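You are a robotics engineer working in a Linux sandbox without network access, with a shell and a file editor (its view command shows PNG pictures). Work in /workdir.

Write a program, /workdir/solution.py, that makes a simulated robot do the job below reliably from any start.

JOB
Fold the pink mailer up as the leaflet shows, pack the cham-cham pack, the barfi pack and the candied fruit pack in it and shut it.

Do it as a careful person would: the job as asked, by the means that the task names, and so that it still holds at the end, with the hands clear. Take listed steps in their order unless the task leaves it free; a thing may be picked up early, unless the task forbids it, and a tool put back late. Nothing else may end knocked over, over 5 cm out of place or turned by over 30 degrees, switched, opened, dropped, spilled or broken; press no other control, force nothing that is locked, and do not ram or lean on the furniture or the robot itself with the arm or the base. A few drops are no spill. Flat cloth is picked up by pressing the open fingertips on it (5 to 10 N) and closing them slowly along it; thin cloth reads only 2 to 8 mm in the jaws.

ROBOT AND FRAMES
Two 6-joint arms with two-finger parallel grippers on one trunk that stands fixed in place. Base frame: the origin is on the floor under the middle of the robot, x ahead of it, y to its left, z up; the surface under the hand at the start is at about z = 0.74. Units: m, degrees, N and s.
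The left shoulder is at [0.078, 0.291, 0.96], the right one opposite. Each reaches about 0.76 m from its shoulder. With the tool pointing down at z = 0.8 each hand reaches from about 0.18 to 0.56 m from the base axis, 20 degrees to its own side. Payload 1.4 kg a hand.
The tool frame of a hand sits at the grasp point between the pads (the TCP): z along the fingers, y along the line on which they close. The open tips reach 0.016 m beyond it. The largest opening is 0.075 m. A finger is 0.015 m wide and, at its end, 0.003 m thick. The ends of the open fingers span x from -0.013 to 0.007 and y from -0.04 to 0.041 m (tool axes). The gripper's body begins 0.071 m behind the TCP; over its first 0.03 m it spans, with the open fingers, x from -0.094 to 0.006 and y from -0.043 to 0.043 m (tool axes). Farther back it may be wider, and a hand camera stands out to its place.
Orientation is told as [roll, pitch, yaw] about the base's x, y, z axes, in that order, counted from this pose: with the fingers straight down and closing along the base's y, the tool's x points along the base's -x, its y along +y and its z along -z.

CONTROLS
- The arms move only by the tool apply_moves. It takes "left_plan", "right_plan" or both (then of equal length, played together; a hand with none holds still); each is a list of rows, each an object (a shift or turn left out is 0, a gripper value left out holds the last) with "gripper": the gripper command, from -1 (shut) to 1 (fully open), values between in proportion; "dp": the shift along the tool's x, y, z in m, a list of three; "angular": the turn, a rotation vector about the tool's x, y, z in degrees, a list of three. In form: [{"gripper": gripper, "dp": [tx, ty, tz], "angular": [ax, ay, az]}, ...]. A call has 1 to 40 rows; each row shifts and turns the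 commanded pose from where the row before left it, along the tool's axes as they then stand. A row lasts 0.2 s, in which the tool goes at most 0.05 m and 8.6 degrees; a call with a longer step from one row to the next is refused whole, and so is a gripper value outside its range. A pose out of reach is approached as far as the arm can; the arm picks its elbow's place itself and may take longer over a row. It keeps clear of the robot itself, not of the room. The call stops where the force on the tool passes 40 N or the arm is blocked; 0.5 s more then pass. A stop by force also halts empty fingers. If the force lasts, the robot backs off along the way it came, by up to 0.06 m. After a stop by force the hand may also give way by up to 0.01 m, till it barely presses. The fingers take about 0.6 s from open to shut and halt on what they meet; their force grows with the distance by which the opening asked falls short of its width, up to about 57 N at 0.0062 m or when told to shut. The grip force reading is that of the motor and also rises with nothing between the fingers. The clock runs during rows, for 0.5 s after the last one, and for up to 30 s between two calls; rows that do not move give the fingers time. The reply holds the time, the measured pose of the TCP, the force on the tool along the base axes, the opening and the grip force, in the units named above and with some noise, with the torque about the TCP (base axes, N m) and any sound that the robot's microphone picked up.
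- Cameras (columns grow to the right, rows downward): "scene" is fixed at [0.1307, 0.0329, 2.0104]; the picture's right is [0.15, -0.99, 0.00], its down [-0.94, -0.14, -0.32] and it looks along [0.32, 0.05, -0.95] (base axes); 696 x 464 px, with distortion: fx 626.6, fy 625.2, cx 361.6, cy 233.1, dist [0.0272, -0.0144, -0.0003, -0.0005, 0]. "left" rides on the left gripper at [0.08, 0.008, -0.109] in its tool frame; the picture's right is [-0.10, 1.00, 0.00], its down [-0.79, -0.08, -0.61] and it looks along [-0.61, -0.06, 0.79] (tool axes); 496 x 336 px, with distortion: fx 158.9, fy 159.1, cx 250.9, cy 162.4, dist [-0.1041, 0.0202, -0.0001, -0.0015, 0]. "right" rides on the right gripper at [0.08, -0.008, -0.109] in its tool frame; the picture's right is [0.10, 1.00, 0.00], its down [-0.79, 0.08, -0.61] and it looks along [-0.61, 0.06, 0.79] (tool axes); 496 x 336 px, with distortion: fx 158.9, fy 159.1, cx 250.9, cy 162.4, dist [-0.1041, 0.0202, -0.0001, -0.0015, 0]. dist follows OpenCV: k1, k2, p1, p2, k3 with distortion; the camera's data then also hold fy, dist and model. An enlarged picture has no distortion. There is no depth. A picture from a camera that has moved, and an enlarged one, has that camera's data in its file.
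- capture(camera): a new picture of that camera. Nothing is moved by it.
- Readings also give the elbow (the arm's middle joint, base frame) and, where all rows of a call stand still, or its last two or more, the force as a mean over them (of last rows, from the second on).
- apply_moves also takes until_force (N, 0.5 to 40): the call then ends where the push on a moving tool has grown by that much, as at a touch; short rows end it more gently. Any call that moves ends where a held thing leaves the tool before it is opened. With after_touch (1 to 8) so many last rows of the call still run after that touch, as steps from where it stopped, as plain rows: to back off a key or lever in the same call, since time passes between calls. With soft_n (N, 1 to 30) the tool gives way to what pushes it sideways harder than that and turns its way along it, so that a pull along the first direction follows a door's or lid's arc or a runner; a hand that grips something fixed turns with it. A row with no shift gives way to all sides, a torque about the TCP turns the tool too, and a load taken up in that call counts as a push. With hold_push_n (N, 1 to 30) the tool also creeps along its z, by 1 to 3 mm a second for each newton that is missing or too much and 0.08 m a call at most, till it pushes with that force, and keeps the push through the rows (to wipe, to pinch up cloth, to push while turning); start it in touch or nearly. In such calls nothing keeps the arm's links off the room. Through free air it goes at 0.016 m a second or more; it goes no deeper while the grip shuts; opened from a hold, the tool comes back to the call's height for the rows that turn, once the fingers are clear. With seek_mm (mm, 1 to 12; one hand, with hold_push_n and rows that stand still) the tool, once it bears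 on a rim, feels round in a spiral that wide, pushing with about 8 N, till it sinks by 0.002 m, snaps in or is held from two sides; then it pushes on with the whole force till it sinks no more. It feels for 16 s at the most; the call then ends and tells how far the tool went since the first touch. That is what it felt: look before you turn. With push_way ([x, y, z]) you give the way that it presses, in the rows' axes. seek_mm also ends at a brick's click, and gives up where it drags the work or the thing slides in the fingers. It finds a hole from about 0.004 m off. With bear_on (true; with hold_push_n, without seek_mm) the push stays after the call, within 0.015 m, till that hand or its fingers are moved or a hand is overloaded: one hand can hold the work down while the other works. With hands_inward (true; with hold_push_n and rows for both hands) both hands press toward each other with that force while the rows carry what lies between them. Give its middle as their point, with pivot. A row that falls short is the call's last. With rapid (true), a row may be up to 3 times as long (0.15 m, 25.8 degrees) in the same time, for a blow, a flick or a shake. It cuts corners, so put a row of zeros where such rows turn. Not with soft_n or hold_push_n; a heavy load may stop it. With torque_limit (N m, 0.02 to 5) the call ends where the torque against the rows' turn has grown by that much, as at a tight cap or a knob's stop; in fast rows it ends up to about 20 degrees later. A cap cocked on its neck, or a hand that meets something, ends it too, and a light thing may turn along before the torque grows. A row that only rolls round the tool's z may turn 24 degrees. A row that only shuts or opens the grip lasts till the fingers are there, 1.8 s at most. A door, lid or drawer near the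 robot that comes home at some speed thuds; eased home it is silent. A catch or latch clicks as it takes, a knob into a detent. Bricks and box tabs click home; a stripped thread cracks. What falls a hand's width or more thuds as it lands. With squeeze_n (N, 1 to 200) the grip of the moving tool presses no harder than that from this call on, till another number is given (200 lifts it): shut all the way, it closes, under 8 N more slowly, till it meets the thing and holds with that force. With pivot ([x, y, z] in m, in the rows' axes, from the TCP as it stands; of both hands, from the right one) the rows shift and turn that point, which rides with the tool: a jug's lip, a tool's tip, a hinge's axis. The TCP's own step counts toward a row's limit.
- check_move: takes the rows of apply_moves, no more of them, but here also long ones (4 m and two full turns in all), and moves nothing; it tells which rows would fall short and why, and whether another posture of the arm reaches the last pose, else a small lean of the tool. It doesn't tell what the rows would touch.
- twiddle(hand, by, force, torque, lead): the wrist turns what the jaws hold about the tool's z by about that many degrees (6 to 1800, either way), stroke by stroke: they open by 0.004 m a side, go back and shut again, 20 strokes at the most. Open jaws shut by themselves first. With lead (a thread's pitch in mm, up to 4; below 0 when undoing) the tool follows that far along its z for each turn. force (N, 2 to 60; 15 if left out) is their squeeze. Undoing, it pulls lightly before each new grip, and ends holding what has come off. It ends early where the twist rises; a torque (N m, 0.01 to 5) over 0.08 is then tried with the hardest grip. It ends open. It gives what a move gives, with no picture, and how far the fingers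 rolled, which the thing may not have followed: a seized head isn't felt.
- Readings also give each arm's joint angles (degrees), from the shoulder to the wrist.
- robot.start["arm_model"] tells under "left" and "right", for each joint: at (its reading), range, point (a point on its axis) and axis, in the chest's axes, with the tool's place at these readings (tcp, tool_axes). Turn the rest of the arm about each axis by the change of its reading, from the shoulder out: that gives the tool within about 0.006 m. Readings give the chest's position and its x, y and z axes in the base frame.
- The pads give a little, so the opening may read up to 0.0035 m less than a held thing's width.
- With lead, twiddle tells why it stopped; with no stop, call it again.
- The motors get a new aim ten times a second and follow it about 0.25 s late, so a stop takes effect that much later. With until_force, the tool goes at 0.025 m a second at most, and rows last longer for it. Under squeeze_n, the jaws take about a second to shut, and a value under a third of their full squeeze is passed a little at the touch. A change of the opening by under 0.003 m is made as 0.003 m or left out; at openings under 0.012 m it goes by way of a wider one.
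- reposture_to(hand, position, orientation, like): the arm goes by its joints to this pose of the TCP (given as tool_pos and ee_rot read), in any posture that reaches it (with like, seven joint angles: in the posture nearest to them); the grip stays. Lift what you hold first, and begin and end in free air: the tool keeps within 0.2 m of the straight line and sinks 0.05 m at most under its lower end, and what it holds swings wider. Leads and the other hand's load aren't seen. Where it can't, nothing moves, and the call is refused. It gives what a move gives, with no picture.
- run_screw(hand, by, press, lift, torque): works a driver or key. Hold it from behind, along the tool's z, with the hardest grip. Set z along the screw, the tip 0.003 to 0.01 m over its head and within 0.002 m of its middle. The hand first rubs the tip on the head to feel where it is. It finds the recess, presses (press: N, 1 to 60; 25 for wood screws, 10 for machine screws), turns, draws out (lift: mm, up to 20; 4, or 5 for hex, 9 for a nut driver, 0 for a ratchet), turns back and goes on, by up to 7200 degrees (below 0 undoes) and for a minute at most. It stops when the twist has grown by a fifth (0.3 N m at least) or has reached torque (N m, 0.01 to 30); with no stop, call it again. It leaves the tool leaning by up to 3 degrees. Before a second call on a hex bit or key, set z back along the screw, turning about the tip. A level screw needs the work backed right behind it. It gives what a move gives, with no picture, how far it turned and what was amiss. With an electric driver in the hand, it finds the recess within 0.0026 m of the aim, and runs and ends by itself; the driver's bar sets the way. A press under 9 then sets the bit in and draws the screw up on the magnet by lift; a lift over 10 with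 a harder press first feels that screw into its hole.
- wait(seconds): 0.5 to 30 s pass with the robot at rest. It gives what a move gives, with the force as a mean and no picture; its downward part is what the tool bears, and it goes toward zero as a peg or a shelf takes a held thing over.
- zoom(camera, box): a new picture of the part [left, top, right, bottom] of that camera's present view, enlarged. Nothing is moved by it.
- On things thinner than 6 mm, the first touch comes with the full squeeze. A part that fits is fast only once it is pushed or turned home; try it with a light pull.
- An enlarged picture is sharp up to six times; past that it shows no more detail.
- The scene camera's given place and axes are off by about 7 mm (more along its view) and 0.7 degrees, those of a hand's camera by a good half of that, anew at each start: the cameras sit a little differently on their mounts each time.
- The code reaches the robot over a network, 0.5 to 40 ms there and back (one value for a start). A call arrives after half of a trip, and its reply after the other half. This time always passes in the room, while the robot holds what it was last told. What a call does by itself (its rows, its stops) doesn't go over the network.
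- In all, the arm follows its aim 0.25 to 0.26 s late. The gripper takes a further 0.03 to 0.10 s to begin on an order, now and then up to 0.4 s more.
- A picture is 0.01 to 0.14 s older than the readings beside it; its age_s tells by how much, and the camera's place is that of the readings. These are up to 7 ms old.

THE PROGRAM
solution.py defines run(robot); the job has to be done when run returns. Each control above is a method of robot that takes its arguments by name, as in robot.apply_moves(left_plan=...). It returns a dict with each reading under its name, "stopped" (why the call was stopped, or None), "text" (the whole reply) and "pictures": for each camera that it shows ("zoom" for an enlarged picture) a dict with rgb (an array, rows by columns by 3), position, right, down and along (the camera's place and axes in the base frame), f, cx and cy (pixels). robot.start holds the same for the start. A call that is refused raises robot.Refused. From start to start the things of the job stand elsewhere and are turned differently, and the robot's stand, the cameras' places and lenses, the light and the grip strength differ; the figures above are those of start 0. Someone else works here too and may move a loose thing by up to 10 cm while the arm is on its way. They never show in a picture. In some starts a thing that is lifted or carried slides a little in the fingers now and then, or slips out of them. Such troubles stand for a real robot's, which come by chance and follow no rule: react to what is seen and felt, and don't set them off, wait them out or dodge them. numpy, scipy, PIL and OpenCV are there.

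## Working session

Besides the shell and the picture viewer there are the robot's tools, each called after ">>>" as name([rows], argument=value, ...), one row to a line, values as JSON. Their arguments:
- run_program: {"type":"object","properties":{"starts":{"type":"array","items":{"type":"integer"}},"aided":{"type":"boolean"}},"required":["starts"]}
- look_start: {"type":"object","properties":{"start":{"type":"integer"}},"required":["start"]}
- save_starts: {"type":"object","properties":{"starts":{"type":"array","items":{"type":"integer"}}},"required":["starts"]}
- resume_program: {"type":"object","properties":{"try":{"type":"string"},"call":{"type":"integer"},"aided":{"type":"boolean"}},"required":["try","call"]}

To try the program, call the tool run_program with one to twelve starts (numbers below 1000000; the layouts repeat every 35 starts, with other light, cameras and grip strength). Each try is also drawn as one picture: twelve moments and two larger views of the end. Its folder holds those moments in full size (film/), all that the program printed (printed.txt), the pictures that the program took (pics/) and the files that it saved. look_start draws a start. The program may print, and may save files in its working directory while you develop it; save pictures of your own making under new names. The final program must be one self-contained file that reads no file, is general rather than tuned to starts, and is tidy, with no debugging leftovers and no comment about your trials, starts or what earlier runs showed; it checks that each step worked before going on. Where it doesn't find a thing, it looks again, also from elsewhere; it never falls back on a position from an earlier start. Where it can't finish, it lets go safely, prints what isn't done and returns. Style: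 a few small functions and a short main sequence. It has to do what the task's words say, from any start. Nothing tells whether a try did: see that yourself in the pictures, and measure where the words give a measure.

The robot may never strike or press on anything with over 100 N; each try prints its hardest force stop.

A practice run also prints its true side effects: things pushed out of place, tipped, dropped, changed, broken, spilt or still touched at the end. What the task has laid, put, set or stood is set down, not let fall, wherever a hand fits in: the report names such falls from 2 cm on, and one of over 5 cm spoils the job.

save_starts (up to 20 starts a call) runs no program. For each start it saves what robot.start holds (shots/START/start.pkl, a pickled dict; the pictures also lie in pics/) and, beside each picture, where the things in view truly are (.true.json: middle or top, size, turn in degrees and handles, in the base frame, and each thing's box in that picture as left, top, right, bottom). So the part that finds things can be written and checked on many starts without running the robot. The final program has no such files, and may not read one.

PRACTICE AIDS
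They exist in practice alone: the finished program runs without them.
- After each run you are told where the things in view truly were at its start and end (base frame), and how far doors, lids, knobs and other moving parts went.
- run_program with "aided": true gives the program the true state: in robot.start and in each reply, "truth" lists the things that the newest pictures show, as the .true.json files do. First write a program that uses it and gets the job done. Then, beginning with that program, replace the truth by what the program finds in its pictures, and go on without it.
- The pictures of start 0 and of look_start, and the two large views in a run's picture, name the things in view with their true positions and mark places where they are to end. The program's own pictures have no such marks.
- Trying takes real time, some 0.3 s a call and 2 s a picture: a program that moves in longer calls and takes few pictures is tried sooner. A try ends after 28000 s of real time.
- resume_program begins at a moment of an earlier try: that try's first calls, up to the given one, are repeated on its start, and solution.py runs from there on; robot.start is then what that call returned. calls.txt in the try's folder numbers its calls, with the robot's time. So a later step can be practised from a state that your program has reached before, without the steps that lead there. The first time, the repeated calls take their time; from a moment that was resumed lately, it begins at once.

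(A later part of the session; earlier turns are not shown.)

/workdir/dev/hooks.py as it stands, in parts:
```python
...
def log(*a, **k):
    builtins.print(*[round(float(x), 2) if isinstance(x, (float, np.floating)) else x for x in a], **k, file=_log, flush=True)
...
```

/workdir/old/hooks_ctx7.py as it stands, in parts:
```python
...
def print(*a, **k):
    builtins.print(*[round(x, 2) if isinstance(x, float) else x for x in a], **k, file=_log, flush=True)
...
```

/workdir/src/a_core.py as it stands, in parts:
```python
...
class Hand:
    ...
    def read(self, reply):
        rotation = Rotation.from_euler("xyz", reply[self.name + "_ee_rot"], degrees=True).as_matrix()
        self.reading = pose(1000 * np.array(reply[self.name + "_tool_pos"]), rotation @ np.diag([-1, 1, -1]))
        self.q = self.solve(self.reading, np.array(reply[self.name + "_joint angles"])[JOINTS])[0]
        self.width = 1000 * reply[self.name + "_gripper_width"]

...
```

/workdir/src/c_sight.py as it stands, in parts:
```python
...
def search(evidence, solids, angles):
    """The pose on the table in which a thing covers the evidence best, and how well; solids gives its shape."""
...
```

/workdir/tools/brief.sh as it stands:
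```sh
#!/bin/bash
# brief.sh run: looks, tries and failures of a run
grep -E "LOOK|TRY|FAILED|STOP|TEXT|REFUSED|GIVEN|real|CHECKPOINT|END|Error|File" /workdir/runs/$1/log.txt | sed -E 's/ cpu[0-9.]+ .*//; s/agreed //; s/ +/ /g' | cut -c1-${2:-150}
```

```bash
cd /workdir
cat src/*.py > old/good_069.py
echo == 13; tools/brief.sh 069_start13 | head -40; grep -A8 'TRY pry_front' runs/069_start13/log.txt | cut -c1-120 | head -20; echo == 0; awk '/CHECKPOINT pack_all/{f=1} f' runs/069_start0/log.txt | sed -E 's/ F[0-9]+ B[0-9]+//; s/ [rl](fe|be|o|t|i)[0-9]+//g; s/ cpu[0-9.]+//' | cut -c1-190 | sed -n '22,80p'
```

```text
== 13
CHECKPOINT make_room call 32 t 33.7 cpu6
TRY set_aside candied fruit pack [550 -215 y96]
TRY set_aside cham-cham pack [520 -290 y-174]
CHECKPOINT fold_front call 56 t 80.3 cpu8
LOOK #59 0.97 [422 66 y-124] moved [-1. 0.5 0.1] err [-1. 0.5 0.2]
TRY drag
LOOK #66 0.98 [401 10 y-90] moved [-10. 2. -4.1] err [0.9 2.6 0. ]
TRY pry_front
LOOK #75 0.98 [401 11 y-90] moved [-0.5 -0.8 0. ] err [1.4 1.9 0. ] F0/0
TRY pry_front
LOOK #84 0.98 [401 10 y-90] moved [ 0.3 -0. 0. ] err [1.6 1.9 0. ] F0/0
TRY pry_front
LOOK #93 0.98 [401 10 y-90] moved [ 0. 0.8 -0.1] err [1.7 1.7 0.2] F0/0
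TRY pry_front
LOOK #102 0.98 [400 11 y-90] moved [-0.2 -1.3 -0.1] err [1.3 2.4 0.1] F0/0
TRY pry_front
LOOK #111 0.98 [400 11 y-90] moved [-0.5 0.2 0. ] err [0.9 1.7 0.1] F0/0
TRY pry_front
LOOK #120 0.98 [400 11 y-90] moved [0.5 0. 0. ] err [1.3 2.7 0.1] F0/0
TRY pry_front
LOOK #129 0.97 [400 11 y-90] moved [ 0. -0.2 0.1] err [1.4 1.4 0.2] F0/0
TRY pry_front
LOOK #138 0.98 [400 11 y-90] moved [ 0. -0.2 0. ] err [2.3 2.2 0.2] F0/0
GIVEN UP 138 the front wall does not stay up | run:1868 > fold_front:1359
real 268.88 cpu 12.6
TRY pry_front
#67 t109 pry:1296 r[44 -78 27] e[-2 -1 0] r0 w74.9 | [399 11 y-90] 
#68 t112 pry:1297 r[52 -82 -3] e[6 -5 -5] r2 w74.9 | [399 11 y-90] 
#69 t114 pry:1299 r[50 -79 -1] e[4 -7 -3] r2 w74.2 | [398 11 y-90] 
#70 t117 pry:1302 r[46 -59 12] e[0 7 -5] r2 w47.4 | [398 11 y-90] 
#71 t119 pry:1303 r[47 -71 23] e[0 -3 2] r2 w74.9 | [399 12 y-90] 
#72 t120 pry:1304 r[46 -71 74] e[-1 0 1] r0 w74.9 | [399 12 y-90] 
#73 t123 look:880 l[-168 39 234] e[1 2 4] r1 w0.0 r[173 41 233] e[1 3 3] r1 w0.0 | [399 12 y-90] 
LOOK #75 agreed 0.98 [401 11 y-90] moved [-0.5 -0.8  0. ] err [1.4 1.9 0. ] F0/0 cpu0.3  cham[ 516. -288.  752.]y-175 ba
TRY pry_front
#76 t126 pry:1296 r[45 -82 28] e[-1 -4 1] r0 w74.9 | [399 12 y-90] 
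#77 t130 pry:1297 r[50 -85 -2] e[3 -7 -4] r2 w74.9 | [399 12 y-90] 
#78 t132 pry:1299 r[49 -81 -2] e[2 -8 -4] r2 w71.0 | [398 12 y-90] 
#79 t134 pry:1302 r[45 -60 12] e[-2 7 -5] r2 w41.9 | [398 12 y-90] 
#80 t137 pry:1303 r[46 -74 24] e[-1 -6 3] r2 w74.9 | [399 12 y-90] 
#81 t138 pry:1304 r[45 -72 75] e[-2 0 2] r0 w74.9 | [399 12 y-90] 
#82 t141 look:880 l[-169 38 234] e[0 2 4] r1 w0.0 r[170 40 229] e[-1 2 -1] r0 w0.0 | [399 12 y-90] 
LOOK #84 agreed 0.98 [401 10 y-90] moved [ 0.3 -0.   0. ] err [1.6 1.9 0. ] F0/0 cpu0.3  cham[ 516. -288.  752.]y-175 ba
TRY pry_front
#85 t144 pry:1296 r[46 -80 28] e[-1 -2 1] r1 w74.9 | [399 12 y-90] 
== 0
#318 t689 pick_up:1068 l[-349 80 27] e[-1 -2 -2] r1 w39.4 | [396 21 y-87] rw1
  STOP 319 stopped in row 10 (left hand): the held thing left the tool; the commanded pose is now the measured one
#320 t695 deliver:1082 l[-25 -6 96] e[2 1 1] r1 w0.0 | [396 21 y-87] rw1
FAILED put_in Failed the barfi pack is not in the jaws
#321 t697 release:929 l[-23 -6 97] e[2 0 1] r0 w20.0 | [396 21 y-87] rw1
#322 t698 release:930 l[-34 -20 145] e[0 0 -1] r0 w20.0 | [396 21 y-87] rw1
#323 t699 release:929 r[170 33 296] e[0 1 2] r1 w20.0 | [396 21 y-87] rw1
#324 t701 release:930 r[189 20 330] e[0 2 4] r1 w20.0 | [396 21 y-87] rw1
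#325 t705 look:880 l[-217 -19 191] e[-1 2 1] r1 w0.0 r[213 -42 191] e[0 3 1] r0 w0.0 | [396 21 y-87] rw1
LOOK #327 agreed 0.77 [397 22 y-86] moved [-2.7 -1.   0.5] err [-0.8  0.9  0.5]  chamin[ 7. 11. 15.]y-179 barf[446. 257. 750.]y-36 cand[ 657. -154.  750.]y39
#328 t709 look:880 l[-169 45 291] e[-1 -1 1] r0 w0.0 r[172 27 290] e[0 -1 0] r0 w0.0 | [396 21 y-87] rw1
LOOK #330 agreed 0.71 [398 22 y-86] moved [-2.5 -0.   0.5] err [-0.5  1.9  0.5]  chamin[ 7. 11. 15.]y-179 barf[446. 257. 750.]y-36 cand[ 657. -154.  750.]y39
PACK #330 barfi agreed 0.00 [568 62 y-86] err [213.8 -85.8  39.8]
#331 t714 locate:906 l[-231 -52 201] e[1 2 1] r0 w0.0 r[270 -82 198] e[2 -2 -2] r0 w0.0 | [396 21 y-87] rw1
PACK #334 barfi agreed 0.64 [448 259 y146] err [0.6 2.5 2.2]
TRY put_in barfi pack
#335 t716 pick_up:1060 l[-237 65 78] e[-2 1 -1] r1 w75.1 | [396 21 y-87] rw1
PACK #336 barfi agreed 0.67 [448 257 y144] err [1.7 0.8 0.2]
#337 t718 pick_up:1066 l[-231 62 9] e[1 -2 0] r0 w61.9 | [396 21 y-87] rw1
#338 t722 pick_up:1067 l[-230 60 6] e[2 -4 -3] r1 w39.4 | [396 21 y-87] rw1
#339 t723 pick_up:1068 l[-230 59 28] e[2 -6 -1] r1 w39.4 | [396 21 y-87] rw1
#340 t727 deliver:1082 l[-28 -12 93] e[2 -4 -2] r1 w39.4 | [396 21 y-87] rw1
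#341 t729 put_in:1197 l[-33 6 40] e[-4 -5 -2] r1 w39.4 | [396 21 y-87] rw1
#342 t730 put_in:1198 l[-32 7 40] e[-3 -4 -2] r1 w47.5 | [396 21 y-87] rw1
#343 t733 put_in:1199 l[-158 -32 118] e[2 1 3] r1 w47.5 | [396 21 y-87] rw1
#344 t737 look:880 l[-222 -21 189] e[-3 0 -1] r0 w0.0 r[210 -45 191] e[0 0 1] r0 w0.0 | [396 21 y-87] rw1
LOOK #346 agreed 0.72 [396 22 y-87] moved [-0.5 -1.8 -0.6] err [-1.   0.1 -0.1]  chamin[ 7. 10. 15.]y-179 barfin[-33.   7.  37.]y1 cand[ 657. -154.  750.]y39
#347 t741 look:880 l[-171 45 292] e[-1 -1 2] r0 w0.0 r[168 26 290] e[0 -2 0] r0 w0.0 | [396 21 y-87] rw1
LOOK #349 agreed 0.64 [397 22 y-87] moved [-0.3 -0.5 -0.5] err [-0.8  1.4  0. ]  chamin[ 7. 10. 15.]y-179 barfin[-33.   7.  37.]y1 cand[ 657. -154.  750.]y39
PACK #349 barfi agreed 0.57 [403 54 y-86] err [ 0.4  2.2 -0.2]
TRY pull candied fruit pack right
#350 t760 slide:972 r[47 230 26] e[3 -1 -6] r1 w0.0 | [402 43 y-89] t45 L-2 rw-2
#351 t761 slide:973 r[38 230 3] e[4 -4 -9] r2 w0.0 | [403 50 y-93] t60 rw-1
#352 t766 slide:974 r[108 186 3] e[4 -5 -9] r2 w0.0 | [404 52 y-97] t68 rw2
#353 t768 slide:976 r[116 159 62] e[1 -1 0] r0 w0.0 | [428 49 y-93] t90 rw1 lw1
#354 t772 look:880 l[-188 -73 192] e[-1 0 2] r0 w0.0 r[243 -54 190] e[1 2 0] r1 w0.0 | [428 49 y-92] t90 rw1 lw1
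LOOK #356 agreed 0.15 [490 15 y-41] moved [12.  92.  46.2] err [31.6 63.  51.5]  chamin[ 7. 18. 25.]y-179t90 barfin[-32.  42.  23.]y-1t90 cand[ 657. -154.  750.]y39
#357 t776 look:880 l[-144 -1 290] e[1 0 0] r0 w0.0 r[195 12 292] e[0 0 2] r0 w0.0 | [428 49 y-92] t90 rw1 lw1
LOOK #359 agreed 0.24 [480 49 y-96] moved [-22.  84.  -9.] err [-1.5 51.9 -3.7]  chamin[ 7. 18. 25.]y-179t90 barfin[-32.  42.  23.]y-1t90 cand[ 657. -154.  750.]y39
FAILED pull Failed the mailer does not look as it should
#360 t778 release:929 l[-142 0 293] e[2 1 4] r0 w20.0 | [428 49 y-92] t90 rw1 lw1
#361 t779 release:930 l[-162 -14 326] e[1 1 4] r1 w20.0 | [428 49 y-92] t90 rw1 lw1
#362 t780 release:929 r[196 12 294] e[1 0 2] r0 w20.0 | [428 49 y-92] t90 rw1 lw1
#363 t782 release:930 r[216 1 326] e[1 2 1] r0 w20.0 | [428 49 y-92] t90 rw1 lw1
#364 t786 locate:906 l[-197 -107 200] e[0 -1 0] r1 w20.0 r[305 -84 200] e[3 3 0] r0 w20.0 | [428 49 y-92] t90 rw1 lw1
PACK #367 candi agreed 0.48 [658 -152 y130] err [2.2 0.9 0.7]
TRY set_aside candied fruit pack [550 -200 y-21]
#368 t790 pick_up:1060 r[191 231 77] e[-1 -6 -2] r1 w75.1 | [428 49 y-92] t90 rw1 lw1
PACK #369 candi agreed 0.89 [659 -152 y129] err [ 3.6 -0.2  0.2]
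#370 t792 pick_up:1066 r[190 237 5] e[-1 -3 -4] r1 w61.9 | [428 49 y-93] t90 rw1 lw1
#371 t796 pick_up:1067 r[190 239 5] e[-1 -1 -4] r0 w39.4 | [428 49 y-93] t90 rw1 lw1
#372 t797 pick_up:1068 r[192 236 23] e[0 -3 -6] r1 w39.4 | [428 49 y-92] t90 rw1 lw1
#373 t800 deliver:1082 r[247 130 48] e[1 1 -1] r0 w39.4 | [428 49 y-92] t90 rw1 lw1
#374 t802 set_aside:1095 r[247 126 6] e[1 -2 -3] r1 w39.4 | [428 49 y-92] t90 rw1 lw1
#375 t804 set_aside:1096 r[247 126 4] e[1 -2 -5] r0 w62.5 | [428 49 y-92] t90 rw1 lw1
#376 t806 set_aside:1097 r[247 127 78] e[1 -1 -1] r0 w62.5 | [428 49 y-92] t90 rw1 lw1
PACK #377 candi agreed 0.70 [548 -204 y156] err [-2.6 -3.7 -3.3]
TRY put_in candied fruit pack
#378 t810 pick_up:1060 r[247 129 77] e[-1 -1 -2] r0 w75.1 | [428 49 y-92] t90 rw1 lw1
```

```bash
cd /workdir; cat > tools/pry.py <<'EOF'
import glob,re,sys
for run in sorted(glob.glob('/workdir/runs/'+sys.argv[1])):
    L=open(run+'/log.txt').read().split('\n'); out=''
    cal=[l for l in L if l.startswith('CAL')]
    for i,l in enumerate(L):
        if l.startswith('TRY pry_front' if len(sys.argv)<3 else 'TRY pry '):
            M=[m for m in L[i+1:i+12] if ' pry:' in m][:6]
            if len(M)<6: continue
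            g=lambda m:re.search(r'e\[(.*?)\] r(\d+) w([\d.]+)',m).groups()
            key='F' if len(sys.argv)<3 else '[rl]be'
            a=lambda m:(re.findall(' '+key+r'(-?\d+)',m.split('|')[1]) or ['0'])[-1]
            out+=f' | e[{g(M[2])[0]}] w{float(g(M[2])[2]):.0f}>{float(g(M[3])[2]):.0f} {a(M[3])}>{a(M[5])}'
    print(run[14:].replace('start',''),out[:170])
EOF
python3 tools/pry.py '06[89]*'; python3 tools/pry.py '069*' ears; grep -h CAL runs/069_start{13,3,12}/log.txt; awk '/CHECKPOINT make_room/{f=1} /CHECKPOINT fold_front/{f=0} f' runs/069_start0/log.txt | sed -E 's/ cpu[0-9.]+//' | cut -c1-190
```

```text
068_0  | e[5 -11 -4] w65>33 8>8 | e[6 -12 -5] w63>54 45>17
068_1  | e[3 -13 -5] w64>62 30>9 | e[4 -13 -5] w63>60 39>15 | e[5 -13 -4] w61>53 51>22
068_10  | e[4 -13 -5] w65>56 7>7 | e[5 -12 -6] w63>54 43>16
068_19  | e[4 -7 -4] w66>57 28>11 | e[6 -8 -5] w65>53 49>20
068_21  | e[3 -12 -4] w67>64 31>10 | e[4 -14 -5] w64>53 45>19
068_27  | e[5 -10 -6] w68>61 32>11 | e[4 -8 -6] w64>53 49>20
068_28  | e[5 -7 -3] w65>62 30>9 | e[6 -9 -4] w64>53 45>19
068_31  | e[6 -11 -5] w66>64 31>10 | e[8 -10 -5] w67>60 50>20
068_7  | e[-2 -13 -5] w67>64 31>9 | e[-2 -13 -5] w65>54 40>16
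068_9  | e[0 -14 -5] w64>61 30>10 | e[1 -14 -7] w62>53 50>20
069_0  | e[5 -12 -5] w65>60 30>9 | e[4 -12 -5] w63>54 44>17
069_10  | e[3 -12 -4] w66>47 9>9 | e[3 -12 -4] w63>54 45>18
069_11  | e[-3 -14 -6] w65>58 29>10 | e[-2 -13 -5] w64>57 40>16
069_12  | e[3 -13 -4] w70>65 32>10 | e[3 -15 -5] w66>55 46>19
069_13  | e[4 -7 -3] w74>47 0>0 | e[2 -8 -4] w71>42 0>0 | e[4 -7 -4] w73>39 0>0 | e[3 -8 -3] w72>0 0>0 | e[3 -7 -3] w70>41 0>0 | e[4 -8 -4] w71>37 0>0 | e[4 -8 -4] w71>41 0>0 | 
069_15  | e[2 -13 -5] w65>63 31>10 | e[4 -13 -4] w64>59 43>17 | e[3 -13 -4] w63>53 49>22
069_27  | e[5 -10 -5] w68>64 33>11 | e[6 -9 -5] w65>53 49>20
069_28  | e[6 -9 -4] w65>62 30>9 | e[8 -9 -5] w63>55 46>19
069_29  | e[3 -9 -5] w67>60 29>11 | e[5 -9 -5] w64>53 49>20
069_3  | e[4 -13 -3] w67>64 32>10 | e[4 -11 -3] w65>57 48>20
069_32  | e[4 -12 -5] w67>63 31>9 | e[6 -12 -5] w65>54 45>18
069_7  | e[-3 -13 -5] w67>51 11>11 | e[-2 -13 -5] w64>54 41>16
069_0  | e[3 -5 -4] w66>54 31>12 | e[-4 -4 -1] w67>50 12>12
069_10  | e[5 -6 -4] w63>30 1>1 | e[-4 -6 -4] w66>47 29>12
069_11  | e[4 -5 -3] w65>49 10>10 | e[-4 -6 -1] w66>37 13>13
069_12  | e[3 -4 -3] w67>58 34>12 | e[-5 -7 -6] w64>50 28>11
069_13 
069_15  | e[5 -2 -1] w66>17 13>13 | e[-4 -4 -3] w68>59 34>12
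069_27  | e[4 -5 -4] w65>56 33>11 | e[-5 -5 -2] w64>56 34>13
069_28  | e[6 -5 -2] w64>51 30>12 | e[-5 -6 0] w65>57 35>12
069_29  | e[3 -4 -3] w67>58 34>12 | e[-4 -5 -1] w67>44 13>13
069_3  | e[4 -6 -2] w66>58 33>12 | e[-5 -4 -5] w64>54 32>12
069_32  | e[5 -6 -4] w63>53 31>11 | e[-4 -5 -3] w65>49 12>12
069_7  | e[4 -4 -1] w66>43 12>12 | e[-5 -3 -2] w64>55 32>11
CAL [421 66 y-124] shift [-0.3 10.   1.3] t 33.7 [array([-1.2, -0.3,  0.9,  1.5,  1.2, -1.7]), array([ 2.1,  0.3,  0.1, -2.7,  1.8, -0.9])]
CAL [406 -26 y165] shift [-6.   2.2  0.3] t 34.2 [array([-0.2, -0.5,  1. ,  0.5, -0.5, -2.6]), array([-0.1, -0.3,  1.1,  0.1, -0.6,  1.7])]
CAL [477 -121 y18] shift [-10.7   1.2  -0.3] t 34.8 [array([ 0.7,  0.1,  0.2,  2.7,  2. , -4. ]), array([ 0.1, -0.2,  1.1,  1.6,  0. , -2.6])]
CHECKPOINT make_room call 32 t 36.0
TRY pull candied fruit pack right
#33 t46 slide:972 r[191 -166 30] e[-2 4 -3] r1 w0.0 | [465 50 y37] 
#34 t48 slide:973 r[198 -167 24] e[5 4 12] r2 w0.0 | [465 50 y37] 
#35 t53 slide:974 r[81 -149 4] e[-4 1 -8] r2 w0.0 | [465 50 y37] 
#36 t55 slide:976 r[87 -149 64] e[2 1 1] r1 w0.0 | [465 50 y37] 
#37 t59 look:880 l[101 170 228] e[-1 -1 -2] r0 w0.0 r[-100 -101 231] e[1 0 1] r1 w0.0 | [465 50 y37] 
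LOOK #39 agreed 0.98 [467 49 y37] moved [ 0.5 -2.  -0.1] err [ 0.5 -2.  -0. ]  cham[ 555. -167.  752.]y93 barf[458. 371. 750.]y-36 cand[677.  -4. 750.]y-72
PACK #40 candi agreed 0.95 [680 -5 y18] err [1.4 2.1 0.7]
TRY pull candied fruit pack right
#41 t64 slide:972 r[175 -173 30] e[-1 2 -2] r1 w0.0 | [465 50 y37] 
#42 t65 slide:973 r[177 -172 17] e[1 2 4] r0 w0.0 | [465 50 y37] 
#43 t69 slide:974 r[105 -160 16] e[2 0 4] r1 w0.0 | [465 50 y37] 
#44 t70 slide:976 r[103 -160 63] e[0 1 1] r1 w0.0 | [465 50 y37] 
#45 t73 look:880 l[102 169 230] e[0 0 0] r0 w0.0 r[-98 -105 231] e[3 -2 1] r1 w0.0 | [465 50 y37] 
LOOK #47 agreed 0.98 [467 49 y37] moved [0.5 0.  0.2] err [ 1.  -2.   0.2]  cham[ 555. -167.  752.]y93 barf[458. 371. 750.]y-36 cand[612. -36. 750.]y-72
PACK #48 candi agreed 0.91 [614 -37 y18] err [1.1 1.9 0.2]
TRY set_aside candied fruit pack [550 -275 y-12]
#49 t78 pick_up:1060 r[69 -158 77] e[1 1 -2] r0 w75.1 | [465 50 y37] 
PACK #50 candi agreed 0.77 [613 -32 y132] err [-3.5  2.  24.2]
FAILED set_aside Failed there is no room to grip the candied fruit pack
#51 t79 release:929 l[103 168 230] e[0 -1 0] r0 w20.0 | [465 50 y37] 
#52 t81 release:930 l[112 189 266] e[2 1 2] r0 w20.0 | [465 50 y37] 
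#53 t82 release:929 r[69 -157 77] e[0 1 0] r0 w75.1 | [465 50 y37] 
#54 t84 release:930 r[49 -151 141] e[1 0 -3] r0 w75.1 | [465 50 y37] 
#55 t88 locate:906 l[11 240 202] e[-1 -1 2] r0 w20.0 r[-286 -159 201] e[2 1 1] r1 w75.1 | [465 50 y37] 
PACK #58 candi agreed 0.88 [612 -34 y18] err [-1.6  1.1  0.2]
TRY set_aside candied fruit pack [550 -275 y-12]
#59 t93 pick_up:1060 r[66 -152 76] e[-2 4 -3] r0 w75.1 | [465 50 y37] 
PACK #60 candi agreed 0.75 [613 -33 y134] err [-3.3  1.7 26.2]
FAILED set_aside Failed there is no room to grip the candied fruit pack
#61 t95 release:929 l[10 240 203] e[0 0 1] r0 w40.0 | [465 50 y37] 
#62 t96 release:930 l[12 238 242] e[1 -2 0] r1 w40.0 | [465 50 y37] 
#63 t97 release:929 r[66 -149 74] e[0 3 -2] r0 w75.1 | [465 50 y37] 
#64 t99 release:930 r[48 -143 140] e[2 2 -6] r0 w75.1 | [465 50 y37] 
#65 t102 locate:906 l[13 242 201] e[1 1 1] r0 w40.0 r[-288 -160 202] e[0 0 2] r1 w75.1 | [465 50 y37] 
PACK #68 candi agreed 0.77 [613 -33 y17] err [-2.4  2.2 -0.8]
TRY set_aside candied fruit pack [550 -260 y77]
#69 t106 pick_up:1060 r[65 -154 79] e[-3 1 0] r0 w75.1 | [465 50 y37] 
PACK #70 candi agreed 0.75 [612 -32 y136] err [-3.8  1.7 28.2]
FAILED set_aside Failed there is no room to grip the candied fruit pack
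#71 t108 release:929 l[13 243 200] e[1 1 0] r0 w59.9 | [465 50 y37] 
#72 t110 release:930 l[15 243 241] e[2 1 1] r1 w59.9 | [465 50 y37] 
#73 t111 release:929 r[66 -153 80] e[0 0 0] r0 w75.1 | [465 50 y37] 
#74 t113 release:930 r[47 -147 140] e[0 -1 -4] r0 w75.1 | [465 50 y37] 
#75 t116 locate:906 l[12 242 201] e[1 1 1] r0 w59.9 r[-287 -161 201] e[1 -1 1] r0 w75.1 | [465 50 y37] 
PACK #78 candi agreed 0.70 [612 -35 y18] err [-1.1  0.5  0.2]
TRY set_aside cham-cham pack [550 -260 y34]
#79 t121 pick_up:1060 r[-57 -229 81] e[-1 1 -2] r0 w75.1 | [465 50 y37] 
PACK #80 cham- agreed 0.94 [556 -166 y94] err [ 1.1 -1.1  1.2]
#81 t122 pick_up:1066 r[-59 -225 10] e[-2 2 -3] r1 w67.0 | [465 50 y37] 
#82 t126 pick_up:1067 r[-60 -224 7] e[-3 3 -6] r1 w44.6 | [465 50 y37] 
#83 t127 pick_up:1068 r[-57 -225 32] e[0 3 -1] r1 w44.6 | [465 50 y37] 
#84 t131 deliver:1082 r[-122 -299 51] e[-4 0 -2] r1 w44.6 | [465 50 y37] 
#85 t133 set_aside:1095 r[-121 -301 10] e[-3 -2 -3] r1 w44.6 | [465 50 y37] 
#86 t135 set_aside:1096 r[-122 -301 10] e[-4 -2 -3] r1 w66.6 | [465 50 y37] 
#87 t137 set_aside:1097 r[-121 -302 83] e[-3 -3 0] r0 w66.6 | [465 50 y37] 
PACK #88 cham- agreed 0.95 [549 -263 y33] err [ 2.5 -2.9  0.2]
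```

```bash
cd /workdir; wc -l src/*.py; ls tools dev runs | head -150
```

```text
  406 src/a_core.py
  137 src/b_model.py
  151 src/c_sight.py
  133 src/d_calib.py
  158 src/e_work.py
  235 src/f_packs.py
  348 src/g_fold.py
  148 src/h_lid.py
 1716 total
dev:
e1.py
e10.py
e11.py
e12.py
e13.py
e14.py
e15.py
e16.py
e17.py
e18.py
e19.py
e2.py
e20.py
e21.py
e22.py
e23.py
e24.py
e25.py
e26.py
e27.py
e28.py
e29.py
e3.py
e30.py
e31.py
e32.py
e33.py
e34.py
e35.py
e36.py
e37.py
e38.py
e4.py
e5.py
e6.py
e7.py
e8.py
e9.py
hooks.py
kin.py
lib0.py
lid.py
lid2.py
p1.py
pack.py
side.py
x1.py
x2.py

runs:
003_start0
004_start34
005_start20
005_start34
005_start8
006_start19
006_start34
007_start14
008_start34
009_start34
010_start34
011_start34
012_start34
013_start34
014_start34
015_start34
016_start34
017_start34
018_start34
019_start34
020_start34
021_start34
022_start34
023_start34
024_start34
025_start34
026_start34
027_start34
028_start34
029_start34
030_start34
031_start34
032_start34
033_start34
034_start34
035_start34
036_start34
037_start34
038_start34
039_start34
040_start34
041_start34
042_start34
043_start34
044_start34
045_start34
046_start34
047_start34
048_start34
049_start34
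050_start34
051_start34
052_start34
053_start34
054_start34
055_start34
056_start34
057_start34
058_start34
059_start34
060_start34
061_start34
062_start0
062_start1
062_start10
062_start14
062_start15
062_start19
062_start27
062_start28
062_start29
062_start31
062_start7
062_start9
063_start14
063_start19
063_start34
063_start9
064_start9
065_start1
065_start19
065_start27
065_start31
065_start34
065_start7
066_start7
067_start27
068_start0
068_start1
068_start10
068_start19
068_start21
068_start27
068_start28
068_start31
068_start7
068_start9
069_start0
069_start10
```

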